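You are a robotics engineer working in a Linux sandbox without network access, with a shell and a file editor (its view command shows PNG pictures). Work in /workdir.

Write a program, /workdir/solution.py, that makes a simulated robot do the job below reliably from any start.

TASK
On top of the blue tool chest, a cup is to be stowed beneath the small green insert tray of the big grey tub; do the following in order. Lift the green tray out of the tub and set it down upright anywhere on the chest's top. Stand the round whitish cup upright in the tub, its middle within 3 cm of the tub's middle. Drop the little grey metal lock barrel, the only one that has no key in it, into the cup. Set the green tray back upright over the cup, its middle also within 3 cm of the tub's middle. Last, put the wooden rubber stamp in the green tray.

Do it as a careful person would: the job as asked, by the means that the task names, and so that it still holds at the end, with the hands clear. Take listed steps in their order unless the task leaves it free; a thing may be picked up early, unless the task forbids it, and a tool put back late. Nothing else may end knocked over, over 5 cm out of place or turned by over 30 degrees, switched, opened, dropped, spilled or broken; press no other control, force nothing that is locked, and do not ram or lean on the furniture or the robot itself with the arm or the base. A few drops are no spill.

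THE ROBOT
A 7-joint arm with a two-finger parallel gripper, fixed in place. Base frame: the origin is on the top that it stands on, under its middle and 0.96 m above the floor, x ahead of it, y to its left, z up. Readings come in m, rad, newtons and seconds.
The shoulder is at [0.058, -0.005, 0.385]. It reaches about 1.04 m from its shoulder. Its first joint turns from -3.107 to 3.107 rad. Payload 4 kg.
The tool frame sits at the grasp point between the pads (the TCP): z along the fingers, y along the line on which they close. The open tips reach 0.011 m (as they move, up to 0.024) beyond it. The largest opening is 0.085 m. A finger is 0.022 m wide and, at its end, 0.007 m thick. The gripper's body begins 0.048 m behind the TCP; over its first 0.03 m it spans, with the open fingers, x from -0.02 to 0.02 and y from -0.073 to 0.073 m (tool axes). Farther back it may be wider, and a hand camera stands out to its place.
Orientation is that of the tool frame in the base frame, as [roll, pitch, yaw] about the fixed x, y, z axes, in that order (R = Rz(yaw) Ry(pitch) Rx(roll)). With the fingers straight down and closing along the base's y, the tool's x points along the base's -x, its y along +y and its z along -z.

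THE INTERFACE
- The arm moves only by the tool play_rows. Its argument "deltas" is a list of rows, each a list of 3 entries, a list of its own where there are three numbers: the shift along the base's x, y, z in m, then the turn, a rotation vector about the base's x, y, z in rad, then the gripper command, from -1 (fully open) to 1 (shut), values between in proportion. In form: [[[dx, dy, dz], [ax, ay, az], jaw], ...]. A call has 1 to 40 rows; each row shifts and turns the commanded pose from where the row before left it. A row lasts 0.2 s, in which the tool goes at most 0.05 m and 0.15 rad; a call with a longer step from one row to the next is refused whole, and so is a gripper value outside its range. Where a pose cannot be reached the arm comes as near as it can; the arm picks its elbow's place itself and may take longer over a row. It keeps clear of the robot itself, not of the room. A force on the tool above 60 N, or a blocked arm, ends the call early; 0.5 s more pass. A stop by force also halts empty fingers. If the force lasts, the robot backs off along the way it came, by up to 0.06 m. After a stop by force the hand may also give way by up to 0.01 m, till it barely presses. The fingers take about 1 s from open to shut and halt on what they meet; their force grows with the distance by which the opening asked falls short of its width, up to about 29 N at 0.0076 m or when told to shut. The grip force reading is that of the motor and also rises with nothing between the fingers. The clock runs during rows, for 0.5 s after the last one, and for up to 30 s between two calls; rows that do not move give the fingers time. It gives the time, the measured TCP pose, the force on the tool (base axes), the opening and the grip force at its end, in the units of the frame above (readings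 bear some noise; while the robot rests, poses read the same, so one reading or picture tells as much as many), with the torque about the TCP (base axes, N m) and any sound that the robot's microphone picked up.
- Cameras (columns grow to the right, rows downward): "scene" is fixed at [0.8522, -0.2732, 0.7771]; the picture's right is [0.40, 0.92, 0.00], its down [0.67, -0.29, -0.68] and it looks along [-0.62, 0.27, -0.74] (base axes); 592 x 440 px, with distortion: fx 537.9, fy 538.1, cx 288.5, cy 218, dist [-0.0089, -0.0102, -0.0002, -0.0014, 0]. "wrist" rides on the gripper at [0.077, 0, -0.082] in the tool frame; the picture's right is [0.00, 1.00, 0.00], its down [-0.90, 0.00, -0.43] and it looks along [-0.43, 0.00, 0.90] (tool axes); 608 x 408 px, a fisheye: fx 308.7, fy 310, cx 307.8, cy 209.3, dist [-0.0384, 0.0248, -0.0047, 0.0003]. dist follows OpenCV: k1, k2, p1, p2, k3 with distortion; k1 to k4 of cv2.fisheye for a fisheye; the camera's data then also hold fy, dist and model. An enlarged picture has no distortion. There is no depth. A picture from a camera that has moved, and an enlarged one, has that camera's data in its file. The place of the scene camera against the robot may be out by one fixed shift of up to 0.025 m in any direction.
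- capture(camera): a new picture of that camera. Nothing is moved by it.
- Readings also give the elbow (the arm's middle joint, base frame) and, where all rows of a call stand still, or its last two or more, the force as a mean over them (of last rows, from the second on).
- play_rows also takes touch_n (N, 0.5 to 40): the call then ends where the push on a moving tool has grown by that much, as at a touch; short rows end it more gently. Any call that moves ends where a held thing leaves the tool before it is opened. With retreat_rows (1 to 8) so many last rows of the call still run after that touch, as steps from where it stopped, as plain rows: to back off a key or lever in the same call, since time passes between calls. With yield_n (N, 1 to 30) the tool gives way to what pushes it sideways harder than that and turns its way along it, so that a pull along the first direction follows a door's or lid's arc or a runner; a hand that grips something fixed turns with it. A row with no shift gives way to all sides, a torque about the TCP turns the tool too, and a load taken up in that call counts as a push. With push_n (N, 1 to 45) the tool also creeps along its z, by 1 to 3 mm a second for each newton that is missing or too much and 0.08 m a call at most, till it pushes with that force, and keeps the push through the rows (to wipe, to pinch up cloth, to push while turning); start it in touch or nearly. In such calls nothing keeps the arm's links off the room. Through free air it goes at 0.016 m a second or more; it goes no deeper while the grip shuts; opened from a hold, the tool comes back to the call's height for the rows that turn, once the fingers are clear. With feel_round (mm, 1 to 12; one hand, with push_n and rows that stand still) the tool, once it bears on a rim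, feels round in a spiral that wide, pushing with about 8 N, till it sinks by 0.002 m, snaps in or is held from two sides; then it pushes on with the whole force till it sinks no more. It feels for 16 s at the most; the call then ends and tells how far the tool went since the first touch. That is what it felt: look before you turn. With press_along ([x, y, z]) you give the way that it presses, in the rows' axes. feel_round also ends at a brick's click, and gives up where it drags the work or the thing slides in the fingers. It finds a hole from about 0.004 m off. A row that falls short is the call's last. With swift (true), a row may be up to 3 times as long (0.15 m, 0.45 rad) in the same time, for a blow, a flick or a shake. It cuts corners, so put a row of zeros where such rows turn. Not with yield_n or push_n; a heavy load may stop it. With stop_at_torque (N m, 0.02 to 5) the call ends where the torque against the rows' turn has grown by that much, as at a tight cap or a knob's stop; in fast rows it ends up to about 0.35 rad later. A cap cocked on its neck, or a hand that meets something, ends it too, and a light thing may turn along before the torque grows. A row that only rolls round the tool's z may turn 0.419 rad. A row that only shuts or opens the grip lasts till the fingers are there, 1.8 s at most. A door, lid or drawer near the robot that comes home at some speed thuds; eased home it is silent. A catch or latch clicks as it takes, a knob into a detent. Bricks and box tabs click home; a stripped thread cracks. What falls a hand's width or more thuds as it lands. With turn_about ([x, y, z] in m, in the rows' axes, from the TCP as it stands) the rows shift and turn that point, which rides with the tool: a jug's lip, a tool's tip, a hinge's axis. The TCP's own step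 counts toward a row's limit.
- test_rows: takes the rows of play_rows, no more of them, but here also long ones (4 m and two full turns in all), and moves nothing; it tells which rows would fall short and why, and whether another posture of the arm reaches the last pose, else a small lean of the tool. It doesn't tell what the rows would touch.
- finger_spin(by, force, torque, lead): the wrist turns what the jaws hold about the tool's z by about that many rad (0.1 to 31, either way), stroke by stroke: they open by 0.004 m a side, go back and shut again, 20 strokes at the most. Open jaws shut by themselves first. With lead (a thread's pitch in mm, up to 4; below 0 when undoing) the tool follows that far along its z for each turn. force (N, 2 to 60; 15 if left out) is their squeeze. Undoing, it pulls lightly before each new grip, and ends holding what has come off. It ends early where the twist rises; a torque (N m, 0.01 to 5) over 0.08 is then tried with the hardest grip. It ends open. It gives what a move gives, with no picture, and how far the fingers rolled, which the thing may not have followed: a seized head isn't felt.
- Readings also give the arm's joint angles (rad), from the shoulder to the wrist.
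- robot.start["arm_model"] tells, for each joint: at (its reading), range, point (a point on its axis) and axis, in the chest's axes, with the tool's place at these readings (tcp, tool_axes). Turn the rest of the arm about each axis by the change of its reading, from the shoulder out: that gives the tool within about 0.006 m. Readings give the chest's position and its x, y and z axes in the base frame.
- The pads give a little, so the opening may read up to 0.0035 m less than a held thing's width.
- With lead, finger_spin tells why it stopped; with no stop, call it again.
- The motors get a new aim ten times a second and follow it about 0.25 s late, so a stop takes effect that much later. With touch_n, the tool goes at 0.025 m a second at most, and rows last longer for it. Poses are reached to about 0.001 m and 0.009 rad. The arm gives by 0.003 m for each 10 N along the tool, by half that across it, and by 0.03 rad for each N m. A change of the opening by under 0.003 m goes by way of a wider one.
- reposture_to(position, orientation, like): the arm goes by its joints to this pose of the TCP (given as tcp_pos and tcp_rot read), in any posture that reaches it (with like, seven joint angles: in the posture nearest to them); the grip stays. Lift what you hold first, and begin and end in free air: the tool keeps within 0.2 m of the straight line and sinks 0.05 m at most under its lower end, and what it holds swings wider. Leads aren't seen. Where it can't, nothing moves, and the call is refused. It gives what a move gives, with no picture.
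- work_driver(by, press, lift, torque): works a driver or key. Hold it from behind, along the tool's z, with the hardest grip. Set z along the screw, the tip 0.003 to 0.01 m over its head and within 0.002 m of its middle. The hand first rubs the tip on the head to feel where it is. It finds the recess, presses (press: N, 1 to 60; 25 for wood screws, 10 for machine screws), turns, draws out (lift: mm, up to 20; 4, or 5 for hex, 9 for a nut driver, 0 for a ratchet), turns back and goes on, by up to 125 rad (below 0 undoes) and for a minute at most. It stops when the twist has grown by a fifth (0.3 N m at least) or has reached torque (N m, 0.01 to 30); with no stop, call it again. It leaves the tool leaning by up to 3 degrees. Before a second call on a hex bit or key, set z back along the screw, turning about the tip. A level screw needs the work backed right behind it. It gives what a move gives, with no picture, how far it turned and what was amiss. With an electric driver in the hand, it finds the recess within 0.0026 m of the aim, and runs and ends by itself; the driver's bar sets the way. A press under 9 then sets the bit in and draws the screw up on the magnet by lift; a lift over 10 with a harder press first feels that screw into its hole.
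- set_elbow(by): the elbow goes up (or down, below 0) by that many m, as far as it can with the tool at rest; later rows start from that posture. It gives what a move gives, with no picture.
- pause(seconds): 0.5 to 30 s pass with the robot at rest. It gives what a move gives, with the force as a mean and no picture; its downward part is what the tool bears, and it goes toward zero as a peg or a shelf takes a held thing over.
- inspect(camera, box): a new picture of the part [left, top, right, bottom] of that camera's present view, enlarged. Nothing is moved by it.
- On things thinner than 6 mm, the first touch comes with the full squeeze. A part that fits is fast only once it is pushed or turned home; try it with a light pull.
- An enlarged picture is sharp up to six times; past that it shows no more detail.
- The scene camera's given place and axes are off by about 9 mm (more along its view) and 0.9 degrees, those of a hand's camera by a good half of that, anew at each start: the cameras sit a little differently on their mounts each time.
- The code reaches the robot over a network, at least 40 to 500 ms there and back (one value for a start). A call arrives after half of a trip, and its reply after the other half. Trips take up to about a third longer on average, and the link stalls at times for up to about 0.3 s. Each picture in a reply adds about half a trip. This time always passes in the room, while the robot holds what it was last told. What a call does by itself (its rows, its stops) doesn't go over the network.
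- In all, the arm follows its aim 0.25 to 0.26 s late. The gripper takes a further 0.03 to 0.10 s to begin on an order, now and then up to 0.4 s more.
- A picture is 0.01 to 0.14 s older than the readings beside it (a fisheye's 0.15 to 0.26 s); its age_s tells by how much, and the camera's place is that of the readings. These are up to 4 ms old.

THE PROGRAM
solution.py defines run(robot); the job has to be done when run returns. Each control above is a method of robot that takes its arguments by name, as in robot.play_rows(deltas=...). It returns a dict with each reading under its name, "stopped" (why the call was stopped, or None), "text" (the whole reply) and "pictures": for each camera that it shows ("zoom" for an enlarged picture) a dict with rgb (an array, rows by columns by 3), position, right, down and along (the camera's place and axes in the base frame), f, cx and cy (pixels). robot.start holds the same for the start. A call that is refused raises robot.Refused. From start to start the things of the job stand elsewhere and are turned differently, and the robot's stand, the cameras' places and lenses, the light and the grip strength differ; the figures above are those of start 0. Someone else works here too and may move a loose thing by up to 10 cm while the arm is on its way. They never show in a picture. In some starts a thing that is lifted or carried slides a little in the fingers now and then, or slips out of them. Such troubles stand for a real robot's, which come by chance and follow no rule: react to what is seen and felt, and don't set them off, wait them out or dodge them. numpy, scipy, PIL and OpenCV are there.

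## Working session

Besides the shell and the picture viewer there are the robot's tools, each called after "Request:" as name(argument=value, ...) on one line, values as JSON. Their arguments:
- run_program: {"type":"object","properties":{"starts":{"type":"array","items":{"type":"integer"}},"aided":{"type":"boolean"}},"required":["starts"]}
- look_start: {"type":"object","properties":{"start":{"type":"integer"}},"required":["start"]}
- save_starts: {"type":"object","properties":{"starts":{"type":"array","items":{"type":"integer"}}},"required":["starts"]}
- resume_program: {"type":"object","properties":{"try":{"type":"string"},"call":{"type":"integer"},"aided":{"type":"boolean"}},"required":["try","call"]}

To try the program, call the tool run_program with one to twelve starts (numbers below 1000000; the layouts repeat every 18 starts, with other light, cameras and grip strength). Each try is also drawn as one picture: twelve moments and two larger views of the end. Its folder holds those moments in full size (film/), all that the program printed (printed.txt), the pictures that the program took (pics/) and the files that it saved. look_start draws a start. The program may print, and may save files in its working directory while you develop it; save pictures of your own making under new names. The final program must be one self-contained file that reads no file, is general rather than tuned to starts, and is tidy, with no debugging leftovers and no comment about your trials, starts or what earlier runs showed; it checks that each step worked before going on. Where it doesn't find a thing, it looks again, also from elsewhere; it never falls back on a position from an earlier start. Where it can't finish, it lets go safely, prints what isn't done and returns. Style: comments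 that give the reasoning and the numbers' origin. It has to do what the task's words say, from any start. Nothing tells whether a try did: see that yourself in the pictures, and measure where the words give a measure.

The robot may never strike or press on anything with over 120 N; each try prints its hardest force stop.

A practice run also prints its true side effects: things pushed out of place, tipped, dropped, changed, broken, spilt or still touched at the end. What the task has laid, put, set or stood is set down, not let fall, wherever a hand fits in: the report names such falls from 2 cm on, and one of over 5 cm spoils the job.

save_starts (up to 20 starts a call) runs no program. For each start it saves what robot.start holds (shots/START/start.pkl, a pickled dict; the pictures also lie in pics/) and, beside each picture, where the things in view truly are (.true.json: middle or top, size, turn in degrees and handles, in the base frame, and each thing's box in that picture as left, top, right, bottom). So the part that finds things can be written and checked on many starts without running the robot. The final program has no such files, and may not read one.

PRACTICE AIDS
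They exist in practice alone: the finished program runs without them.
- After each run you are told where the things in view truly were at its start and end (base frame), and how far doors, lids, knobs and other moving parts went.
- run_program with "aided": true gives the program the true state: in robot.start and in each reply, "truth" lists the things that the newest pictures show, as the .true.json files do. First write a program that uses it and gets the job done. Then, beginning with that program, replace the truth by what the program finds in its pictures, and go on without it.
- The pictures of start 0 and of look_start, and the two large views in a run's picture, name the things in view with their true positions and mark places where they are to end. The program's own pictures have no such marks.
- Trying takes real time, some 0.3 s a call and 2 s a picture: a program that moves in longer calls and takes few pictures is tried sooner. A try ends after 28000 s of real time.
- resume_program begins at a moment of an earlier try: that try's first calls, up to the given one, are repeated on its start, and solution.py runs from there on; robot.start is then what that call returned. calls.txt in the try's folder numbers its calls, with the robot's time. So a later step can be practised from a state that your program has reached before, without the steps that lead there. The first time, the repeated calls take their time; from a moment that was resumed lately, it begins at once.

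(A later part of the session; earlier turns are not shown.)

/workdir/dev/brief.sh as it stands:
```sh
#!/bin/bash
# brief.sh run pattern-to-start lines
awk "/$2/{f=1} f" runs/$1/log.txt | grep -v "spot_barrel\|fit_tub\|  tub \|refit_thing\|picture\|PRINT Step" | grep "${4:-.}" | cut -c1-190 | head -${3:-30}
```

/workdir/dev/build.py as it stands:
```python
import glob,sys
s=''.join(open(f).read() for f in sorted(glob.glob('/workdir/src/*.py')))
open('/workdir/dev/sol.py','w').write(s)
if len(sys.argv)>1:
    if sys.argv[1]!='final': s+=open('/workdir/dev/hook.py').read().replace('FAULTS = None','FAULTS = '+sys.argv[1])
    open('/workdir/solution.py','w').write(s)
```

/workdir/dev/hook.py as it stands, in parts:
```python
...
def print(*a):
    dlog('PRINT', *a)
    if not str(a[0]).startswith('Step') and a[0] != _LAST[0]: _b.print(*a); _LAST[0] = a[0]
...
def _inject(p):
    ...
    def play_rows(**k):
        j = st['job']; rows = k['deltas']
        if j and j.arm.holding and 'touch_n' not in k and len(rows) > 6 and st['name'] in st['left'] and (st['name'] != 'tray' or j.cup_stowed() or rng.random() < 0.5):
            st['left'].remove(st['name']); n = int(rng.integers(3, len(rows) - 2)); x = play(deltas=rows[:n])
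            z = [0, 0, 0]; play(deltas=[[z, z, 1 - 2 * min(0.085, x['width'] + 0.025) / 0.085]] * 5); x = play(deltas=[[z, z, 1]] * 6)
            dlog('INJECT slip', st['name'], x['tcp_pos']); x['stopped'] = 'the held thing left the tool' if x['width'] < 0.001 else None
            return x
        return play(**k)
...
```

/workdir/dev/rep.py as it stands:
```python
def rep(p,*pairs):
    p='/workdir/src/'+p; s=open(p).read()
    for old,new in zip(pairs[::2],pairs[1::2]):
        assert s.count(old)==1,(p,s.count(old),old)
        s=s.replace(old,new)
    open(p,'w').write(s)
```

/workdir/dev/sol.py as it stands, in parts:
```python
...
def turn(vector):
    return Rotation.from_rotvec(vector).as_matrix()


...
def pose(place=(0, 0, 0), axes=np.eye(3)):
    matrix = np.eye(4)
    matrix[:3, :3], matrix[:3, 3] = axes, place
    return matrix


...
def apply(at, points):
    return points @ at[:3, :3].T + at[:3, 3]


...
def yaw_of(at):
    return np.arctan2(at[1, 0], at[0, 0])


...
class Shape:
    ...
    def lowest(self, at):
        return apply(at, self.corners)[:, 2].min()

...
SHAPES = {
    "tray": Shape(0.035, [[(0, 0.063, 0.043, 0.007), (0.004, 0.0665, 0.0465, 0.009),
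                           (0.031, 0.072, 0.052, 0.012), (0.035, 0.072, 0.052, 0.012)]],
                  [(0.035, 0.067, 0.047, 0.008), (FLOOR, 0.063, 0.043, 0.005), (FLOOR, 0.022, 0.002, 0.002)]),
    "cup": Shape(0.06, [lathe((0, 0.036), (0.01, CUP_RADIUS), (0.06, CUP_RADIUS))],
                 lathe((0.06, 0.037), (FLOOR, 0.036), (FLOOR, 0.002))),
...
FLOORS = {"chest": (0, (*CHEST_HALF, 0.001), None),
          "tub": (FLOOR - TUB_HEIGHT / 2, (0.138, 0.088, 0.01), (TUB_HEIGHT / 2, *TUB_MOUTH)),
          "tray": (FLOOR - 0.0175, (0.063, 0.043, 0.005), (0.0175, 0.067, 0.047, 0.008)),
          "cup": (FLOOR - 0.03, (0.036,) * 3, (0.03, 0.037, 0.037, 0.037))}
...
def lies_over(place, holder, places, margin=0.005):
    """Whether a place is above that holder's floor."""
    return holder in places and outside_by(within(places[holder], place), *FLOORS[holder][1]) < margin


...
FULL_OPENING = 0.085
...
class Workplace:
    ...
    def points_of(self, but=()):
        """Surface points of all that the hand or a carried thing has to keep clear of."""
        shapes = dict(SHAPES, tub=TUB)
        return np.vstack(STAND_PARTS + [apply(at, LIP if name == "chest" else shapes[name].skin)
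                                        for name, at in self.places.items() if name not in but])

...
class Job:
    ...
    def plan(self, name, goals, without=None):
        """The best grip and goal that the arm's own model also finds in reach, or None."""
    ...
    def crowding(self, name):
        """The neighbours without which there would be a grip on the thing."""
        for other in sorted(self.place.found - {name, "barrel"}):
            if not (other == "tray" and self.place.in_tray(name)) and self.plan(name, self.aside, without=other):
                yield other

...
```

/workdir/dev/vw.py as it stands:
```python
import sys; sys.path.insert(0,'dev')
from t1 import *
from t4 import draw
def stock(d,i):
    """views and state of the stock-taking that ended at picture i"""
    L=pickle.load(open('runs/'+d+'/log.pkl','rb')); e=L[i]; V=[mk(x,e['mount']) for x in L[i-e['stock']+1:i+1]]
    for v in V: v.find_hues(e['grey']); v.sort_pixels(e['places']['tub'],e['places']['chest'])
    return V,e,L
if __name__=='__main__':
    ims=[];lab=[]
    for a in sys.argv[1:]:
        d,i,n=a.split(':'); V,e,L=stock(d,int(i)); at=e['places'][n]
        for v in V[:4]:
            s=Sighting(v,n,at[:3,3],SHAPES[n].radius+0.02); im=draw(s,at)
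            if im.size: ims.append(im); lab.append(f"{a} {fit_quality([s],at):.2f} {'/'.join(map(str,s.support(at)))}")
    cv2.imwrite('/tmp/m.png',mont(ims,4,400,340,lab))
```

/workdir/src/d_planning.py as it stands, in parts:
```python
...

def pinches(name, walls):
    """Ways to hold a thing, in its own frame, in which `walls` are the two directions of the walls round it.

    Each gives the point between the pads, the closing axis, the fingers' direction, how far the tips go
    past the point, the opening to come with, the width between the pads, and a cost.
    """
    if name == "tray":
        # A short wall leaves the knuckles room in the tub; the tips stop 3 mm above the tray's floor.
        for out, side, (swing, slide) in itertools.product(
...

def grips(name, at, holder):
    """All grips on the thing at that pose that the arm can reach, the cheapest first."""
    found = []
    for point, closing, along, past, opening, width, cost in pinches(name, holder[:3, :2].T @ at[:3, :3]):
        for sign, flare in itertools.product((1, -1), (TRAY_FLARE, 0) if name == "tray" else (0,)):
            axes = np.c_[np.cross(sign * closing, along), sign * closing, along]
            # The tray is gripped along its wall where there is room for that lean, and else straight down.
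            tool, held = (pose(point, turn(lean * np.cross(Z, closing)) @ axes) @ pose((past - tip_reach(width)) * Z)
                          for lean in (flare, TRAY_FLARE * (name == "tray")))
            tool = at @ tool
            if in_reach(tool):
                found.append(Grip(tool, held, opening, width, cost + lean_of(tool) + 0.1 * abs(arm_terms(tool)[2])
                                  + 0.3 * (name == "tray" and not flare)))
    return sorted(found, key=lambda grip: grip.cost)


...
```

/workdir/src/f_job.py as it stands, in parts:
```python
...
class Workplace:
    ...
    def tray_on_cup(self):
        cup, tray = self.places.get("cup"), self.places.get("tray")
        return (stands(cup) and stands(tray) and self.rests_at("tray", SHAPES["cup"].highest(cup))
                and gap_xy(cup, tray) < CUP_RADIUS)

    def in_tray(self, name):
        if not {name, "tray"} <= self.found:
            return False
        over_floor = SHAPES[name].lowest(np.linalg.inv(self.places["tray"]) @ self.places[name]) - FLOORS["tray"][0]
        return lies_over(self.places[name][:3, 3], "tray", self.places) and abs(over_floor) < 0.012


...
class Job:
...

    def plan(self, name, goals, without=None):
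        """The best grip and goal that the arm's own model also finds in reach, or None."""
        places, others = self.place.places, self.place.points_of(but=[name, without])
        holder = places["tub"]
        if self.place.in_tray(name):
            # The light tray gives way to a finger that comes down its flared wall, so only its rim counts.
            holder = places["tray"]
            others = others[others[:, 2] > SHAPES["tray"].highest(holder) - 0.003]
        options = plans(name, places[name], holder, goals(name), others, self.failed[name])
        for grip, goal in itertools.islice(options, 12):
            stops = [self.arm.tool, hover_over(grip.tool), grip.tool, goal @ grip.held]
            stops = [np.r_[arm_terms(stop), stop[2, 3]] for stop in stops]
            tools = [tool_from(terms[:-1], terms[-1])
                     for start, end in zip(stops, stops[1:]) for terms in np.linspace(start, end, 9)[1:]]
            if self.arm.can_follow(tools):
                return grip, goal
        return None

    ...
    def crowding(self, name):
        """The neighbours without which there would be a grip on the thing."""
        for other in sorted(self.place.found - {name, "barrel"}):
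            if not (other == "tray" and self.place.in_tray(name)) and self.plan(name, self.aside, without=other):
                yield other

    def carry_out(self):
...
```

Request:
run_program(starts=[1,2,3,4,6,7,8,9], aided=true)

```text
start 1: the program ran to its end; ended at 348 s after 135 calls; force stops 0; side effects: none; picture: runs/027_start1/film.png
truly, at the start (base frame, m): parts tray middle [0.395, 0.06, 0.022], turned 180.0 degrees; tool chest top top [0.23, -0.04, 0.0], turned 180.0 degrees; spare pot middle [0.48, -0.11, 0.03], turned 180.0 degrees; key tote top [0.395, 0.06, 0.004], turned -90.0 degrees; torn-seal barrel middle [0.267, -0.221, 0.006], turned 177.0 degrees; rubber stamp middle [0.465, -0.201, 0.039], turned 73.0 degrees; key tote middle [0.395, 0.06, 0.05], turned -90.0 degrees
truly, at the end (base frame, m): parts tray middle [0.398, 0.061, 0.082], turned 180.0 degrees; tool chest top top [0.23, -0.04, 0.0], turned 180.0 degrees; spare pot middle [0.397, 0.059, 0.034], turned -144.0 degrees; rubber stamp middle [0.399, 0.062, 0.107], turned 120.0 degrees; key tote middle [0.395, 0.06, 0.05], turned -90.0 degrees; top tool chest drawer middle [0.23, 0.059, -0.088], slid to 0.0 (shut 0.0, open 0.375)
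truly, parts that move: top tool chest drawer slides from 0 (shut) to 375 (open) mm: 0 at the start, 0 to 0 on the way, 0 at the end; second tool chest drawer slides from 0 (shut) to 375 (open) mm: 0 at the start, 0 to 0 on the way, 0 at the end; third tool chest drawer slides from 0 (shut) to 375 (open) mm: 0 at the start, 0 to 0 on the way, 0 at the end; grease pump slides from 0 (shut) to 22 (open) mm: -0 at the start, -0 to -0 on the way, -0 at the end; fourth tool chest drawer slides from 0 (shut) to 375 (open) mm: 0 at the start, 0 to 0 on the way, 0 at the end
That did not work: it slipped from the fingers.
That did not work: it is no longer where it was seen.
Done: the cup with the barrel is under the tray, and the stamp is in the tray.

start 2: the program ran to its end; ended at 323 s after 121 calls; force stops 0; side effects: none; picture: runs/027_start2/film.png
truly, at the start (base frame, m): parts tray middle [0.395, 0.06, 0.022], turned 180.0 degrees; tool chest top top [0.23, -0.04, 0.0], turned 180.0 degrees; spare pot middle [0.48, -0.11, 0.03], turned 180.0 degrees; key tote top [0.395, 0.06, 0.004], turned -90.0 degrees; torn-seal barrel middle [0.267, -0.221, 0.006], turned 177.0 degrees; rubber stamp middle [0.522, -0.207, 0.039], turned -106.0 degrees; key tote middle [0.395, 0.06, 0.05], turned -90.0 degrees; top tool chest drawer middle [0.23, 0.059, -0.088], slid to 0.0 (shut 0.0, open 0.375)
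truly, at the end (base frame, m): parts tray middle [0.397, 0.058, 0.082], turned -180.0 degrees; tool chest top top [0.23, -0.04, 0.0], turned 180.0 degrees; spare pot middle [0.395, 0.058, 0.034], turned -108.0 degrees; rubber stamp middle [0.394, 0.059, 0.107], turned -61.0 degrees; key tote middle [0.395, 0.06, 0.05], turned -90.0 degrees
truly, parts that move: top tool chest drawer slides from 0 (shut) to 375 (open) mm: 0 at the start, 0 to 0 on the way, 0 at the end; grease pump slides from 0 (shut) to 22 (open) mm: -0 at the start, -0 to -0 on the way, -0 at the end
That did not work: it slipped from the fingers.
Done: the cup with the barrel is under the tray, and the stamp is in the tray.

start 3: the program ran to its end; ended at 516 s after 181 calls; force stops 0; side effects: none; picture: runs/027_start3/film.png
truly, at the start (base frame, m): parts tray middle [0.395, 0.01, 0.022], turned 180.0 degrees; tool chest top top [0.23, -0.09, 0.0], turned 180.0 degrees; spare pot middle [0.48, -0.16, 0.03], turned 180.0 degrees; key tote top [0.395, 0.01, 0.004], turned -90.0 degrees; torn-seal barrel middle [0.267, -0.271, 0.006], turned 177.0 degrees; rubber stamp middle [0.469, -0.283, 0.039], turned 153.0 degrees; key tote middle [0.395, 0.01, 0.05], turned -90.0 degrees
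truly, at the end (base frame, m): parts tray middle [0.392, 0.012, 0.082], turned -180.0 degrees; tool chest top top [0.23, -0.09, 0.0], turned 180.0 degrees; spare pot middle [0.393, 0.008, 0.034], turned 161.0 degrees; rubber stamp middle [0.393, 0.012, 0.107], turned 178.0 degrees; key tote middle [0.395, 0.01, 0.05], turned -90.0 degrees
truly, parts that move: top tool chest drawer slides from 0 (shut) to 375 (open) mm: 0 at the start, 0 to 0 on the way, 0 at the end; grease pump slides from 0 (shut) to 22 (open) mm: -0 at the start, -0 to -0 on the way, -0 at the end
That did not work: it has been moved.
That did not work: it slipped from the fingers.
First the tray is set aside.
First the stamp is set aside.
Done: the cup with the barrel is under the tray, and the stamp is in the tray.

start 4: the program ran to its end; ended at 584 s after 229 calls; force stops 0; side effects: stamp on the floor; picture: runs/027_start4/film.png
truly, at the start (base frame, m): parts tray middle [0.395, 0.06, 0.022], turned 180.0 degrees; tool chest top top [0.23, -0.04, 0.0], turned 180.0 degrees; spare pot middle [0.48, -0.11, 0.03], turned 180.0 degrees; key tote top [0.395, 0.06, 0.004], turned -90.0 degrees; torn-seal barrel middle [0.267, -0.221, 0.006], turned 177.0 degrees; rubber stamp middle [0.471, -0.216, 0.039], turned -161.0 degrees; key tote middle [0.395, 0.06, 0.05], turned -90.0 degrees
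truly, at the end (base frame, m): parts tray middle [0.393, 0.062, 0.082], turned 0.0 degrees; tool chest top top [0.23, -0.04, 0.0], turned 180.0 degrees; spare pot middle [0.394, 0.06, 0.034], turned -156.0 degrees; key tote middle [0.395, 0.059, 0.05], turned -90.0 degrees
truly, parts that move: top tool chest drawer slides from 0 (shut) to 375 (open) mm: 0 at the start, 0 to 0 on the way, 0 at the end; grease pump slides from 0 (shut) to 22 (open) mm: -0 at the start, -0 to -0 on the way, -0 at the end
That did not work: it slipped from the fingers.
That did not work: it is nowhere to be seen.
Stopped: 10 rounds did not suffice to put the stamp in the tray. Not done: put the stamp in the tray.

start 6: the program ran to its end; ended at 324 s after 122 calls; force stops 0; side effects: none; picture: runs/027_start6/film.png
truly, at the start (base frame, m): parts tray middle [0.395, 0.11, 0.022], turned 180.0 degrees; tool chest top top [0.23, 0.01, 0.0], turned 180.0 degrees; spare pot middle [0.48, -0.06, 0.03], turned 180.0 degrees; key tote top [0.395, 0.11, 0.004], turned -90.0 degrees; torn-seal barrel middle [0.267, -0.171, 0.006], turned 177.0 degrees; rubber stamp middle [0.465, -0.174, 0.039], turned 128.0 degrees; key tote middle [0.395, 0.11, 0.05], turned -90.0 degrees
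truly, at the end (base frame, m): parts tray middle [0.395, 0.111, 0.082], turned 180.0 degrees; tool chest top top [0.23, 0.01, 0.0], turned 180.0 degrees; spare pot middle [0.394, 0.11, 0.034], turned -116.0 degrees; rubber stamp middle [0.394, 0.111, 0.107], turned -179.0 degrees; key tote middle [0.395, 0.11, 0.05], turned -90.0 degrees; top tool chest drawer middle [0.23, 0.109, -0.088], slid to 0.0 (shut 0.0, open 0.375)
truly, parts that move: top tool chest drawer slides from 0 (shut) to 375 (open) mm: 0 at the start, 0 to 0 on the way, 0 at the end; second tool chest drawer slides from 0 (shut) to 375 (open) mm: 0 at the start, 0 to 0 on the way, 0 at the end; third tool chest drawer slides from 0 (shut) to 375 (open) mm: 0 at the start, 0 to 0 on the way, 0 at the end; grease pump slides from 0 (shut) to 22 (open) mm: -0 at the start, -0 to -0 on the way, -0 at the end
That did not work: it slipped from the fingers.
Done: the cup with the barrel is under the tray, and the stamp is in the tray.

start 7: the program ran to its end; ended at 352 s after 135 calls; force stops 0; side effects: none; picture: runs/027_start7/film.png
truly, at the start (base frame, m): parts tray middle [0.395, 0.06, 0.022], turned 180.0 degrees; tool chest top top [0.23, -0.04, 0.0], turned 180.0 degrees; spare pot middle [0.48, -0.11, 0.03], turned 180.0 degrees; key tote top [0.395, 0.06, 0.004], turned -90.0 degrees; torn-seal barrel middle [0.267, -0.221, 0.006], turned 177.0 degrees; rubber stamp middle [0.513, -0.202, 0.039], turned 59.0 degrees; key tote middle [0.395, 0.06, 0.05], turned -90.0 degrees
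truly, at the end (base frame, m): parts tray middle [0.398, 0.067, 0.082], turned 179.0 degrees; tool chest top top [0.23, -0.04, 0.0], turned 180.0 degrees; spare pot middle [0.397, 0.065, 0.034], turned -108.0 degrees; rubber stamp middle [0.398, 0.065, 0.107], turned 88.0 degrees; key tote middle [0.396, 0.067, 0.05], turned -91.0 degrees
truly, parts that move: top tool chest drawer slides from 0 (shut) to 375 (open) mm: 0 at the start, 0 to 0 on the way, 0 at the end; grease pump slides from 0 (shut) to 22 (open) mm: -0 at the start, -0 to -0 on the way, -0 at the end
That did not work: it is no longer where it was seen.
That did not work: it slipped from the fingers.
Done: the cup with the barrel is under the tray, and the stamp is in the tray.

start 8: the program ran to its end; ended at 536 s after 192 calls; force stops 0; side effects: none; picture: runs/027_start8/film.png
truly, at the start (base frame, m): parts tray middle [0.395, 0.01, 0.022], turned 180.0 degrees; tool chest top top [0.23, -0.09, 0.0], turned 180.0 degrees; spare pot middle [0.48, -0.16, 0.03], turned 180.0 degrees; key tote top [0.395, 0.01, 0.004], turned -90.0 degrees; torn-seal barrel middle [0.267, -0.271, 0.006], turned 177.0 degrees; rubber stamp middle [0.53, -0.26, 0.039], turned -60.0 degrees
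truly, at the end (base frame, m): parts tray middle [0.39, 0.011, 0.082], turned -180.0 degrees; tool chest top top [0.23, -0.09, 0.0], turned 180.0 degrees; spare pot middle [0.391, 0.008, 0.034], turned 146.0 degrees; rubber stamp middle [0.491, -0.276, 0.016], turned -68.0 degrees; key tote middle [0.395, 0.01, 0.05], turned -90.0 degrees
truly, parts that move: top tool chest drawer slides from 0 (shut) to 375 (open) mm: 0 at the start, 0 to 0 on the way, 0 at the end; grease pump slides from 0 (shut) to 22 (open) mm: -0 at the start, -0 to -0 on the way, -0 at the end
That did not work: it slipped from the fingers.
That did not work: no grip has room.
Stopped: 10 rounds did not suffice to put the stamp in the tray. Not done: put the stamp in the tray.

start 9: the program ran to its end; ended at 335 s after 135 calls; force stops 0; side effects: none; picture: runs/027_start9/film.png
truly, at the start (base frame, m): parts tray middle [0.395, 0.06, 0.022], turned 180.0 degrees; tool chest top top [0.23, -0.04, 0.0], turned 180.0 degrees; spare pot middle [0.48, -0.11, 0.03], turned 180.0 degrees; key tote top [0.395, 0.06, 0.004], turned -90.0 degrees; torn-seal barrel middle [0.267, -0.221, 0.006], turned 177.0 degrees; rubber stamp middle [0.476, -0.198, 0.039], turned 102.0 degrees; key tote middle [0.395, 0.06, 0.05], turned -90.0 degrees
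truly, at the end (base frame, m): parts tray middle [0.392, 0.062, 0.082], turned 180.0 degrees; tool chest top top [0.23, -0.04, 0.0], turned 180.0 degrees; spare pot middle [0.394, 0.059, 0.034], turned -161.0 degrees; rubber stamp middle [0.391, 0.061, 0.107], turned 151.0 degrees; key tote middle [0.395, 0.06, 0.05], turned -90.0 degrees; top tool chest drawer middle [0.23, 0.059, -0.088], slid to 0.0 (shut 0.0, open 0.375)
truly, parts that move: top tool chest drawer slides from 0 (shut) to 375 (open) mm: 0 at the start, 0 to 0 on the way, 0 at the end; grease pump slides from 0 (shut) to 22 (open) mm: -0 at the start, -0 to -0 on the way, -0 at the end
That did not work: it slipped from the fingers.
That did not work: it has been moved.
That did not work: it slipped from the fingers.
Done: the cup with the barrel is under the tray, and the stamp is in the tray.
```

```bash
cd /workdir && grep "  tray \|PRINT\|PLAN" runs/026_start42/log.txt | cut -c1-200; echo; dev/brief.sh 027_start4 "Step: put the stamp" 30; echo;  dev/brief.sh 027_start8 "Step: put the stamp" 45
```

```text
      tray [0.396, 0.11, 0.022] yaw -0 tilt 0 
PRINT Step: set the tray down on the chest.
PLAN tray aside 0.3s grip [0.462, 0.11, 0.035] yaw 90 tilt 180 open 0.03 cost 0.43 goal [0.36, -0.09, 0.018] yaw -90 tilt 0 tool [0.36, -0.158, 0.031] yaw -0 tilt 173
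      tray [0.36, -0.09, 0.018] yaw -90 tilt 0 
PRINT Step: stand the cup in the tub.
PLAN cup into_tub 0.1s grip [0.475, -0.098, 0.054] yaw -9 tilt 180 open 0.03 cost 0.01 goal [0.396, 0.11, 0.034] yaw 45 tilt 0 tool [0.429, 0.091, 0.058] yaw 60 tilt 180
PRINT That did not work: it slipped from the fingers.
      tray [0.36, -0.09, 0.018] yaw -90 tilt 0 
      tray [0.358, -0.09, 0.018] yaw -90 tilt 0 
PRINT Step: stand the cup in the tub.
PLAN cup into_tub 0.2s grip [0.496, -0.13, 0.054] yaw 40 tilt 180 open 0.03 cost 0.10 goal [0.396, 0.111, 0.034] yaw 30 tilt 0 tool [0.433, 0.101, 0.058] yaw 75 tilt 180
      tray [0.36, -0.09, 0.018] yaw -90 tilt 0 
PRINT Step: drop the barrel into the cup.
PLAN barrel into_cup 1.7s grip [0.267, -0.171, 0.025] yaw -6 tilt 180 open 0.021 cost 0.72 goal [0.398, 0.113, 0.035] yaw -106 tilt 90 tool [0.398, 0.113, 0.053] yaw 45 tilt 180
      tray [0.306, -0.066, 0.018] yaw 90 tilt 0 
PRINT Step: set the tray over the cup.
PLAN tray onto_cup 0.0s grip [0.306, -0.134, 0.031] yaw 0 tilt 173 open 0.03 cost 0.18 goal [0.398, 0.113, 0.082] yaw -180 tilt 0 tool [0.465, 0.113, 0.095] yaw 90 tilt 173
      tray [0.399, 0.11, 0.082] yaw -180 tilt 0 
PRINT Step: put the stamp in the tray.
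PLAN stamp into_tray 0.1s grip [0.466, -0.175, 0.062] yaw -50 tilt 180 open 0.055 cost 0.05 goal [0.398, 0.111, 0.107] yaw -180 tilt 0 tool [0.398, 0.111, 0.13] yaw 0 tilt 180
      tray [0.399, 0.11, 0.082] yaw -180 tilt 0 
PRINT Done: the cup with the barrel is under the tray, and the stamp is in the tray.

PLAN stamp into_tray 0.1s grip [0.472, -0.214, 0.062] yaw 20 tilt 180 open 0.055 cost 0.08 goal [0.393, 0.062, 0.107] yaw 60 tilt 0 tool [0.393, 0.062, 0.13] yaw 60 tilt 180
  [90] t250.1 rows 21 tcp [0.4708, -0.2141, 0.1507] [3.141, 0.0, 0.341] w 0.0551 F [-0.6, -0.3, 0.4]  
CHECK stamp moved 2.5 [0.469, -0.215, 0.039] yaw 19 tilt 0  ERR [-2, 1, 0] true tilt 0
  [92] t253.9 rows 13 T tcp [0.4726, -0.2137, 0.1087] [3.141, 0.0, 0.341] w 0.0551 F [-0.4, -0.2, -0.7]  
CHECK stamp moved 0.9 [0.47, -0.215, 0.039] yaw 19 tilt 0  ERR [-1, 1, 0] true tilt 0
  [94] t257.8 rows 14 T tcp [0.4708, -0.2165, 0.0624] [3.141, 0.0, 0.341] w 0.0551 F [0.4, -0.5, 0.0]  
  [95] t260.6 rows 7 tcp [0.4708, -0.2165, 0.0626] [3.141, 0.0, 0.341] w 0.0294 F [0.0, -0.4, 0.4]  
  [96] t262.7 rows 7 tcp [0.4716, -0.1241, 0.1576] [-3.136, 0.005, 0.538] w 0.0294 F [-0.4, 1.1, -0.8]  
  [97] t264.8 rows 5 tcp [0.4718, -0.1245, 0.157] [-3.138, 0.002, 0.536] w 0.0541 F [-0.2, -0.3, 0.1]  thud, thud
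  [98] t267.4 rows 6 tcp [0.4718, -0.1245, 0.157] [-3.138, 0.002, 0.536] w 0.0 F [1.1, 0.3, 1.0]  
INJECT slip stamp [0.4718, -0.1245, 0.157]
PRINT That did not work: it slipped from the fingers.
  [99] t269.1 rows 5 tcp [0.471, -0.1234, 0.2167] [-3.14, 0.0, 0.536] w 0.0 F [-0.2, 0.1, -0.4]  
  [100] t275.1 rows 21 tcp [0.3945, -0.1389, 0.2798] [-3.136, 0.002, -1.574] w 0.0847 F [0.3, 0.2, -0.3]  
  [102] t281.6 rows 27 tcp [0.3934, 0.0327, 0.2806] [3.138, -0.002, 1.573] w 0.0847 F [-0.2, 0.4, -0.4]  
    search_thing stamp q 0.00
STOCK 2 views 0.1s found ['barrel', 'cup', 'tray'] cup
      tray [0.392, 0.063, 0.082] yaw -180 tilt 0  ERR [-1, 1, 0] true tilt 0
      cup [0.394, 0.061, 0.034] yaw -20 tilt 0  ERR [0, 1, 0] true tilt 0
      stamp [0.47, -0.215, 0.039] yaw 19 tilt 0  ERR [-396, -121, 983] true tilt 91
      barrel [0.393, 0.063, 0.015] yaw 48 tilt 90  ERR [-1, 2, 1] true tilt 88
  [104] t286.4 rows 18 tcp [0.4162, 0.0599, 0.2491] [-3.14, 0.003, -0.002] w 0.0847 F [0.2, -0.3, 0.8]  
  [106] t290.5 rows 15 tcp [0.4378, -0.1452, 0.2506] [3.14, -0.003, 0.0] w 0.0847 F [0.0, -0.3, -0.1]  
    search_thing stamp q 0.00
STOCK 4 views 0.1s found ['barrel', 'cup', 'tray'] cup
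      tray [0.392, 0.063, 0.082] yaw -180 tilt 0  ERR [-1, 1, 0] true tilt 0
      cup [0.394, 0.061, 0.034] yaw -20 tilt 0  ERR [0, 1, 0] true tilt 0
      stamp [0.47, -0.215, 0.039] yaw 19 tilt 0  ERR [-396, -121, 983] true tilt 91
      barrel [0.393, 0.063, 0.015] yaw 48 tilt 90  ERR [-1, 2, 1] true tilt 88
  [108] t296.6 rows 24 tcp [0.3921, 0.1184, 0.2001] [-3.14, -0.003, -1.567] w 0.0847 F [0.0, -0.3, -0.8]  

PLAN stamp into_tray 0.1s grip [0.531, -0.259, 0.062] yaw -57 tilt 180 open 0.055 cost 0.05 goal [0.389, 0.009, 0.107] yaw 150 tilt 0 tool [0.389, 0.009, 0.13] yaw -30 tilt 180
  [90] t259.9 rows 12 tcp [0.5322, -0.2596, 0.1506] [3.14, -0.005, -0.997] w 0.0552 F [0.1, 0.5, 0.1]  
CHECK stamp moved 4.6 [0.528, -0.259, 0.039] yaw 119 tilt 0  ERR [-2, 1, 0] true tilt 0
PLAN stamp into_tray 0.1s grip [0.528, -0.259, 0.062] yaw -61 tilt 180 open 0.055 cost 0.06 goal [0.389, 0.009, 0.107] yaw 150 tilt 0 tool [0.389, 0.009, 0.13] yaw -30 tilt 180
  [93] t262.3 rows 5 tcp [0.5285, -0.2602, 0.1493] [-3.136, 0.005, -1.049] w 0.0552 F [-0.1, -0.6, 0.1]  
CHECK stamp moved 0.5 [0.528, -0.259, 0.039] yaw 120 tilt 0  ERR [-2, 1, 0] true tilt 0
  [95] t265.8 rows 12 T tcp [0.5278, -0.2589, 0.1114] [3.138, 0.004, -1.058] w 0.0552 F [0.4, -0.3, -0.7]  
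CHECK stamp moved 0.4 [0.528, -0.26, 0.039] yaw 120 tilt 0  ERR [-2, 0, 0] true tilt 0
  [97] t269.9 rows 15 T tcp [0.5287, -0.2588, 0.0613] [3.14, -0.004, -1.057] w 0.0552 F [0.3, 0.0, 0.3]  
  [98] t272.6 rows 7 tcp [0.5283, -0.2592, 0.0615] [3.14, -0.004, -1.057] w 0.0295 F [-0.3, 0.1, 1.4]  
  [99] t274.0 rows 3 tcp [0.5266, -0.2599, 0.1093] [-3.141, -0.004, -1.06] w 0.0295 F [0.2, 0.0, -1.1]  
  [100] t276.2 rows 5 tcp [0.5265, -0.2599, 0.1091] [-3.135, -0.002, -1.058] w 0.0543 F [-0.7, 0.2, 0.9]  
  [101] t278.7 rows 6 tcp [0.5265, -0.2599, 0.1091] [-3.135, -0.002, -1.059] w 0.0001 F [0.2, 0.4, 0.3]  
INJECT slip stamp [0.5265, -0.2599, 0.1091]
PRINT That did not work: it slipped from the fingers.
  [102] t280.4 rows 5 tcp [0.5264, -0.259, 0.17] [-3.135, -0.002, -1.059] w 0.0001 F [0.9, -0.4, -0.4]  
  [103] t284.6 rows 12 tcp [0.394, -0.1901, 0.2792] [3.138, 0.002, -1.576] w 0.0852 F [-0.4, -0.1, 0.6]  
  [105] t291.3 rows 27 tcp [0.3938, -0.0186, 0.2797] [3.142, 0.004, 1.574] w 0.0852 F [0.5, 0.7, 0.5]  
    search_thing stamp q 0.86
STOCK 2 views 1.3s found ['barrel', 'cup', 'stamp', 'tray'] cup
      tray [0.389, 0.01, 0.082] yaw 0 tilt 0  ERR [-1, -1, 0] true tilt 0
      cup [0.39, 0.008, 0.034] yaw -39 tilt 0  ERR [-1, 0, 0] true tilt 0
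      stamp [0.49, -0.275, 0.018] yaw -67 tilt 96  ERR [-1, 1, 2] true tilt 91
      barrel [0.395, -0.004, 0.015] yaw 36 tilt 90  ERR [-1, -1, 1] true tilt 88
  [107] t297.3 rows 18 tcp [0.4177, 0.0086, 0.2499] [3.142, -0.004, -0.001] w 0.0852 F [0.3, -0.3, 0.2]  
  [109] t301.4 rows 15 tcp [0.4363, -0.1978, 0.2509] [3.142, -0.004, -0.001] w 0.0852 F [0.2, 0.2, 0.0]  
    search_thing stamp q 0.87
STOCK 4 views 2.5s found ['barrel', 'cup', 'stamp', 'tray'] cup
      tray [0.388, 0.01, 0.082] yaw 0 tilt 0  ERR [-2, -1, 0] true tilt 0
      cup [0.39, 0.008, 0.034] yaw -39 tilt 0  ERR [-1, 0, 0] true tilt 0
      stamp [0.49, -0.275, 0.018] yaw -67 tilt 95  ERR [-1, 1, 2] true tilt 91
      barrel [0.395, -0.004, 0.015] yaw 36 tilt 90  ERR [-1, -1, 1] true tilt 88
PLAN stamp into_tray 0.1s None
PLAN stamp aside 0.1s None
PLAN stamp aside 0.1s None
PLAN stamp aside 0.1s None
PRINT That did not work: no grip has room.
  [111] t306.4 rows 5 tcp [0.4361, -0.1974, 0.3103] [3.14, -0.004, -0.001] w 0.0852 F [-0.4, -0.3, 0.2]  
  [112] t310.5 rows 17 tcp [0.3951, -0.191, 0.2811] [-3.135, 0.0, -1.566] w 0.0852 F [0.3, 0.2, -0.4]  
  [114] t317.0 rows 27 tcp [0.3911, -0.0177, 0.2815] [3.137, 0.002, 1.569] w 0.0852 F [0.4, 0.4, -0.3]  
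    search_thing stamp q 0.87
STOCK 2 views 1.3s found ['barrel', 'cup', 'stamp', 'tray'] cup
      tray [0.388, 0.01, 0.082] yaw 0 tilt 0  ERR [-2, -1, 0] true tilt 0
      cup [0.39, 0.008, 0.034] yaw -39 tilt 0  ERR [-1, 0, 0] true tilt 0
      stamp [0.49, -0.276, 0.018] yaw -66 tilt 96  ERR [-1, 0, 2] true tilt 91
```

View /workdir/runs/027_start8/film.png

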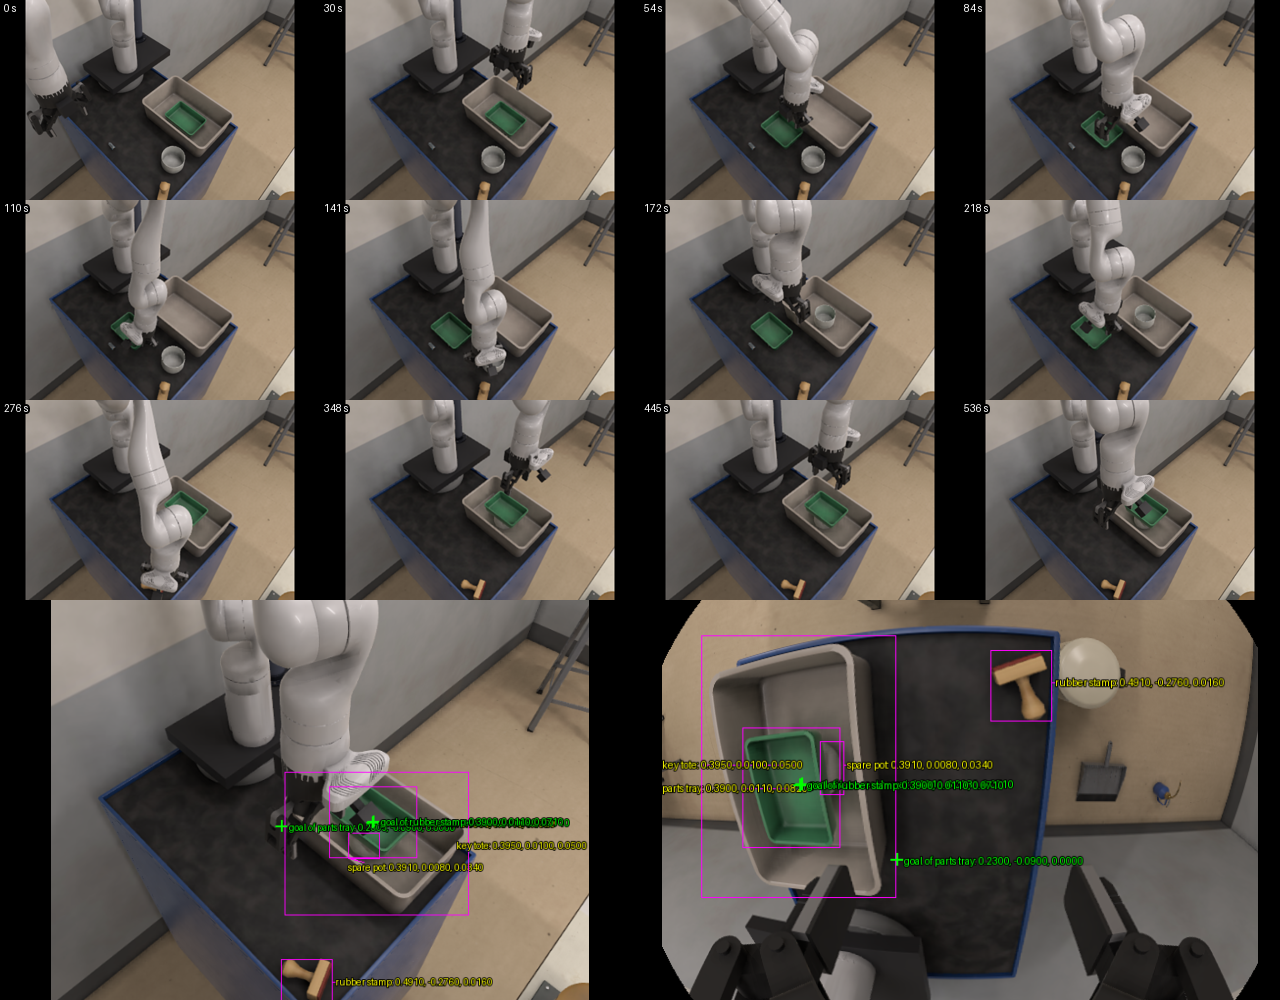

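```bash
cd /workdir && cat dev/p4.py dev/p2.py
```

```text
import sys; sys.path.insert(0,'dev')
from vw import *
L=pickle.load(open('runs/023_start24/log.pkl','rb')); e=[x for x in L if 'stock' in x][3]
class R: start=e['last']
j=Job(R); j.arm.can_follow=lambda t:True; P=j.place.places=dict(e['places']); j.place.found=set(e['found'])
rng=np.random.default_rng(0)
for holder in sys.argv[1:]:
  res=[]; t0=time.time()
  while len(res)<30:
    h,(hx,hy,c),_=FLOORS[holder]; up=rng.random()<0.15
    p=apply(P[holder],np.array([rng.uniform(-hx,hx),rng.uniform(-hy,hy),h+(0.0165 if up else 0.007)]))
    at=pose(p) if up else pose(p,turn(rng.uniform(0,6.3)*Z)@turn(np.pi/2*Y)); sk=apply(at,SHAPES['barrel'].skin)
    o=j.place.points_of(but=['barrel']); o=o[o[:,2]>sk[:,2].min()+0.004]
    d=cKDTree(o).query(sk)[0].min()
    if not 0.002<d<0.02 or p[0]<0.24: continue
    if holder!='tub' and lies_over(p,'tub',P,0.01) or any(lies_over(p,n,P,0.01) for n in ('cup','tray') if n!=holder): continue
    P['barrel']=at
    if j.first_to_move('barrel',j.into_cup)=='cup': res.append('movecup'); continue
    r=j.plan('barrel',j.into_cup); k='cup'
    if not r: r=j.plan('barrel',j.aside); k='aside' if r else 'none'
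    if r: k+='_side' if r[0].width<0.018 else '_askew'
    elif next(j.crowding('barrel'),None): r=k='crowd'
    res.append(k)
    if not r: 
        l=np.linalg.inv(P[holder])@at; print('  ',holder,np.round(l[:2,3],3),'up' if up else int(np.degrees(np.arctan2(l[1,2],l[0,2]))),'d %.3f'%d)
  print(holder,Counter(res),'%.1fs each'%((time.time()-t0)/30),flush=True)
import sys; sys.path.insert(0,'dev')
from vw import *
f=lambda at: f"{np.round(at[:3,3],3).tolist()} axis {np.round(at[:3,2],2).tolist()}"
name=sys.argv[1]
for a in sys.argv[2:]:
    d,i=a.split(':'); V,e,L=stock(d,int(i))
    class R: start=e['last']
    j=Job(R); j.arm.can_follow=lambda t:True; j.place.places=dict(e['places']); j.place.found=set(e['found'])|{name}
    j.place.places[name]=search_thing(name,V,e['places'])[0]; print(a,f(j.place.places[name]))
    for k in range(3):
        t0=time.time(); r=j.plan(name,j.into_tub); w='tub'
        if not r: r=j.plan(name,j.aside); w='aside'
        print('   ',w,'%.0fs'%(time.time()-t0),r and f"w {r[0].width} o {r[0].opening} grip {f(r[0].tool)} bend {wrist_bend(r[0].tool):.2f} -> {f(r[1])} tool {np.round((r[1]@r[0].held)[:3,2],2)} bend {wrist_bend(r[1]@r[0].held):.2f}",flush=True)
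        if not r or w=='tub': break
        j.place.places[name]=r[1]
```

```bash
cd /workdir && export OMP_NUM_THREADS=1 && cat > dev/p5.py <<'E'
"""coverage of grips on a fallen (or standing) stamp near walls, with the tray on the cup"""
import sys; sys.path.insert(0,'dev')
from vw import *
L=pickle.load(open('runs/027_start8/log.pkl','rb')); e=[x for x in L if 'stock' in x][-1]
class R: start=e['last']
j=Job(R); j.arm.can_follow=lambda t:True; P=j.place.places=dict(e['places']); j.place.found=set(e['found']); j.place.barrel_holder='cup'
rng=np.random.default_rng(0); S=SHAPES['stamp']; N=40
for holder in sys.argv[1:]:
  res=[]; t0=time.time()
  while len(res)<N:
    h,(hx,hy,c),_=FLOORS[holder]; u=rng.random()
    axes=turn(rng.uniform(0,6.3)*Z)@(np.eye(3) if u<0.2 else turn(1.6*X) if u<0.85 else turn(1.85*Y))
    p=apply(P[holder],np.array([rng.uniform(-hx,hx),rng.uniform(-hy,hy),h]))
    at=pose(p-S.lowest(pose(axes=axes))*Z,axes); sk=apply(at,S.skin)
    o=j.place.points_of(but=['stamp']); o=o[o[:,2]>sk[:,2].min()+0.004]
    d=cKDTree(o).query(sk)[0].min()
    if not 0.0025<d<0.02 or p[0]<0.3: continue
    if holder!='tub' and lies_over(p,'tub',P,0.01) or lies_over(p,'cup',P,0.01): continue
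    P['stamp']=at
    r=j.plan('stamp',j.into_tray); k='tray'
    if not r: r=j.plan('stamp',j.aside); k='aside' if r else 'none'
    if not r and next(j.crowding('stamp'),None): r=k='crowd'
    res.append(k)
    if not r: 
        l=np.linalg.inv(P[holder])@at; print('  ',holder,np.round(l[:2,3],3),'up %d'%np.degrees(yaw_of(l)) if u<0.2 else int(np.degrees(np.arctan2(l[1,2],l[0,2]))),'edge' if u>0.85 else '','d %.3f'%d)
  print(holder,Counter(res),'%.1fs each'%((time.time()-t0)/N),flush=True)
E
python3 dev/p5.py chest tub
```

```text
   chest [ 0.289 -0.065] 45  d 0.007
   chest [ 0.23 -0.03] 148  d 0.008
   chest [ 0.184 -0.185] -12  d 0.007
   chest [ 0.07  -0.052] -153  d 0.012
   chest [ 0.297 -0.162] 68  d 0.007
   chest [ 0.225 -0.052] -20  d 0.015
   chest [ 0.165 -0.047] 67 edge d 0.016
   chest [ 0.181 -0.042] -24  d 0.004
   chest [ 0.123 -0.034] 37  d 0.009
chest Counter({'tray': 26, 'none': 9, 'aside': 5}) 0.4s each
   tub [ 0.078 -0.031] -26  d 0.007
   tub [ 0.085 -0.024] 96  d 0.019
   tub [0.09  0.011] -101  d 0.012
   tub [-0.092 -0.019] 89  d 0.015
   tub [ 0.092 -0.063] up 173  d 0.007
   tub [-0.085  0.034] -80  d 0.011
   tub [ 0.044 -0.042] -145  d 0.004
   tub [ 0.076 -0.013] 129  d 0.008
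   tub [0.091 0.031] -31  d 0.012
   tub [0.069 0.037] 168 edge d 0.010
   tub [-0.086  0.04 ] 78 edge d 0.005
   tub [ 0.11 -0.03] -72 edge d 0.007
   tub [0.083 0.016] -70  d 0.016
   tub [-0.09   0.009] 33 edge d 0.003
   tub [-0.091  0.048] 73  d 0.004
   tub [0.101 0.014] -38  d 0.005
   tub [0.092 0.035] -117  d 0.003
   tub [-0.04   0.052] 6  d 0.003
   tub [-0.085 -0.008] 88  d 0.017
   tub [ 0.093 -0.02 ] -77  d 0.018
   tub [-0.084  0.037] 57  d 0.008
   tub [0.088 0.013] 116  d 0.006
   tub [-0.091  0.026] -82  d 0.012
   tub [-0.088 -0.026] 105  d 0.017
   tub [0.084 0.026] -50  d 0.013
   tub [ 0.066 -0.051] -131  d 0.005
   tub [-0.091  0.002] 99  d 0.015
   tub [-0.091 -0.06 ] up -166  d 0.007
   tub [-0.068 -0.046] -31  d 0.015
   tub [0.096 0.045] up -87  d 0.012
   tub [0.102 0.02 ] 53 edge d 0.008
   tub [0.101 0.035] up -108  d 0.014
   tub [0.078 0.048] 44  d 0.009
   tub [ 0.086 -0.027] -111  d 0.011
   tub [0.076 0.021] 79  d 0.003
tub Counter({'none': 35, 'crowd': 4, 'tray': 1}) 0.6s each
```

```bash
cd /workdir && export OMP_NUM_THREADS=1 && python3 - <<'E'
import sys; sys.path.insert(0,'dev')
from rep import rep
s=open('src/d_planning.py').read()
a=s.index('def pinches('); b=s.index('def grips(')
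new='''def tray_pinches(walls):
    """A short wall leaves the knuckles room in the tub; the tips stop 3 mm above the tray's floor."""
    for out, side, swing, slide in itertools.product((X, Y), (1, -1), (0, 0.25, -0.25, 0.5, -0.5), (0, 0.02, -0.02)):
        wall, past = (0.0665 if out is X else 0.0465), 0.013 - 0.016 * abs(swing)
        yield (side * wall * out + slide * np.cross(Z, out) + 0.0025 * Z, side * out, turn(swing * out) @ -Z,
               past, 0.03, 0.003, 2 * abs(swing) + 15 * abs(slide) + 0.3 * (out is Y))


def cup_pinches(walls):
    """With 81 mm it is too wide for the jaws, so it is taken by the wall, or by both ends if it has fallen."""
    for angle, swing in itertools.product(np.arange(24) * np.pi / 12, (0, 0.3, -0.3)):
        out = turn(angle * Z) @ X
        yield 0.0388 * out + 0.015 * Z, out, turn(swing * out) @ -Z, 0.015, 0.03, 0.0055, 2 * abs(swing)
    for angle, (opening, shift) in itertools.product(
            np.arange(36) * np.pi / 18, ((FULL_OPENING, 0), (0.072, 0), (0.072, 0.003), (0.072, -0.003))):
        out = turn(angle * Z) @ X
        yield 0.032 * out + shift * Z, Z, -out, 0.007, opening, 0.06, 30 * (FULL_OPENING - opening + abs(shift))


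def stamp_pinches(walls):
    """By the knob. A fallen stamp is better taken by the neck, close to its heavy block, or by the block itself."""
    down = np.cross(walls[1], walls[0])
    parts = [(0.024, 0.03, 0)] if down[2] < -0.9 else [(0, 0.016, 0), (0.024, 0.03, 0.5)]
    holds = [(z * Z, turn(angle * Z) @ turn(askew * X) @ Y, width, cost + 3 * abs(askew) + 0.2 * np.sin(angle))
             for z, width, cost in parts for angle in np.arange(12) * np.pi / 12 for askew in (0, 0.3, -0.3)]
    if len(parts) > 1:
        holds += [([x, 0, -0.028], across, width, 0.8) for x, across, width in
                  ((0, X, 0.062), (0.015, Y, 0.032), (-0.015, Y, 0.032), (0.023, Z, 0.022), (-0.023, Z, 0.022))]
    for (point, across, width, cost), slack, swing in itertools.product(
            holds, (0.023, 0.015, 0.009), np.arange(-3, 4) * 0.25):
        # The tips go 24 mm past the point, or as far as leaves their lowest corner 3 mm above the floor.
        side = np.cross(across, down) / np.linalg.norm(np.cross(across, down)).clip(1e-9)
        along = turn(swing * across) @ np.cross(side, across)
        depth = ((SHAPES["stamp"].corners - point) @ down).max() - 0.003 - 0.011 * abs(np.sin(swing))
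        past = min(0.024, depth - (width + slack + 0.015) / 2 * abs(across @ down))
        if past > 0.003 and along @ down > 0.6:
            yield point, across, along, past, width + slack, width, cost + 2 * abs(swing) + 50 * (0.023 - slack)


def barrel_pinches(walls):
    """Beside a wall the fingers close along that wall, however the barrel lies, and slide or swing off it.

    The pads' lowest corner goes to 1.5 mm above the floor (8 mm if it stands), under the point that is aimed at.
    """
    down = np.cross(walls[1], walls[0])
    depth, square = (0.0085, [[1, 1], [1, -1]] @ walls / np.sqrt(2)) if abs(down[2]) > 0.5 else (0.0055, [Y])
    for across, slack, slide, swing in itertools.product(
            (*square, *walls), (0.018, 0.012, 0.007), (0, 0.5, -0.5, 1, -1), np.arange(-4, 5) * 0.2):
        width = 0.014 * np.hypot(*across[:2]) + 0.033 * abs(across[2])
        offset = slide * (0.003 + 0.007 * abs(np.cross(down, across)[2])) + 0.012 * swing
        yield (offset * np.cross(across, down), across, turn(swing * across) @ down,
               (depth - 0.011 * np.sin(abs(swing))) / np.cos(swing), width + slack, width,
               3 * abs(swing) + 4 * np.sqrt(abs(across[2])) + 60 * (0.018 - slack) + 0.6 * abs(slide))


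# Ways to hold a thing, in its own frame, in which `walls` are the two directions of the walls round it. Each
# gives the point between the pads, the closing axis, the fingers' direction, how far the tips go past the
# point, the opening to come with, the width between the pads, and a cost.
PINCHES = {"tray": tray_pinches, "cup": cup_pinches, "stamp": stamp_pinches, "barrel": barrel_pinches}


'''
s=s[:a]+new+s[b:]
s=s.replace("in pinches(name, holder[:3, :2].T @ at[:3, :3]):","in PINCHES[name](holder[:3, :2].T @ at[:3, :3]):")
open('src/d_planning.py','w').write(s)
E
python3 dev/build.py; timeout 550 python3 dev/p5.py chest tub
```

```text
chest Counter({'tray': 40}) 0.5s each
   tub [ 0.085 -0.024] 96  d 0.019
   tub [0.09  0.011] -101  d 0.012
   tub [-0.092 -0.019] 89  d 0.015
   tub [-0.085  0.034] -80  d 0.011
   tub [ 0.076 -0.013] 129  d 0.008
   tub [0.091 0.031] -31  d 0.012
   tub [0.069 0.037] 168 edge d 0.010
   tub [ 0.11 -0.03] -72 edge d 0.007
   tub [0.083 0.016] -70  d 0.016
   tub [0.101 0.014] -38  d 0.005
   tub [0.092 0.035] -117  d 0.003
   tub [-0.04   0.052] 6  d 0.003
   tub [-0.085 -0.008] 88  d 0.017
   tub [-0.091  0.026] -82  d 0.012
   tub [-0.088 -0.026] 105  d 0.017
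   tub [ 0.066 -0.051] -131  d 0.005
   tub [-0.091  0.002] 99  d 0.015
   tub [-0.068 -0.046] -31  d 0.015
   tub [0.102 0.02 ] 53 edge d 0.008
   tub [0.078 0.048] 44  d 0.009
tub Counter({'none': 20, 'crowd': 14, 'tray': 6}) 2.3s each
```

```bash
cd /workdir && export OMP_NUM_THREADS=1 && python3 - <<'E'
import sys; sys.path.insert(0,'dev')
from rep import rep
rep('f_job.py','''    def plan(self, name, goals, without=None):''','''    def plan(self, name, goals, without=()):''',
'self.place.points_of(but=[name, without])','self.place.points_of(but=[name, *without])',
'''        """The neighbours without which there would be a grip on the thing."""
        for other in sorted(self.place.found - {name, "barrel"}):
            if not (other == "tray" and self.place.in_tray(name)) and self.plan(name, self.aside, without=other):
                yield other
''','''        """The neighbours without which there would be a grip on the thing; with the tray, the cup under it can go."""
        for other in sorted(self.place.found - {name, "barrel"}):
            gone = [other, "cup"] if other == "tray" and self.place.tray_on_cup() else [other]
            if not (other == "tray" and self.place.in_tray(name)) and self.plan(name, self.aside, without=gone):
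                yield other
''')
E
python3 dev/build.py; timeout 550 python3 dev/p5.py tub
```

```text
   tub [ 0.063 -0.057] 12 edge d 0.003
   tub [-0.07   0.048] 27  d 0.014
   tub [0.113 0.049] up 80  d 0.006
tub Counter({'crowd': 28, 'tray': 9, 'none': 3}) 2.7s each
```

```bash
cd /workdir && sed -i "s/n = int(rng.integers(3, len(rows) - 2));/n = int(rng.integers(max(3, int(FAULTS.get('lo', 0) * len(rows))), len(rows) - 2 - FAULTS.get('hi', 0)));/" dev/hook.py && grep -n "rows 1[0-9] tcp\|rows 2[0-9] tcp" runs/026_start34/log.txt | tail -4 | cut -c1-150; python3 dev/build.py "dict(slip=['stamp'],n=2,move=0,seed=2,lo=0.45,hi=2)"
```

```text
151:  [71] t207.0 rows 12 tcp [0.5236, -0.2293, 0.1513] [-3.141, 0.004, -1.571] w 0.0547 F [-0.4, 0.0, 0.4]  
161:  [77] t222.8 rows 22 tcp [0.3927, 0.059, 0.1961] [-3.14, -0.002, -1.051] w 0.0294 F [0.8, 0.2, 0.0]  
165:  [81] t238.4 rows 27 tcp [0.3942, 0.0323, 0.28] [-3.141, 0.002, 1.569] w 0.0851 F [-0.4, -0.4, 0.1]  
167:  [83] t245.0 rows 27 tcp [0.3942, -0.1391, 0.2814] [3.14, 0.0, -1.564] w 0.0851 F [-0.1, -0.5, 0.3]  
```

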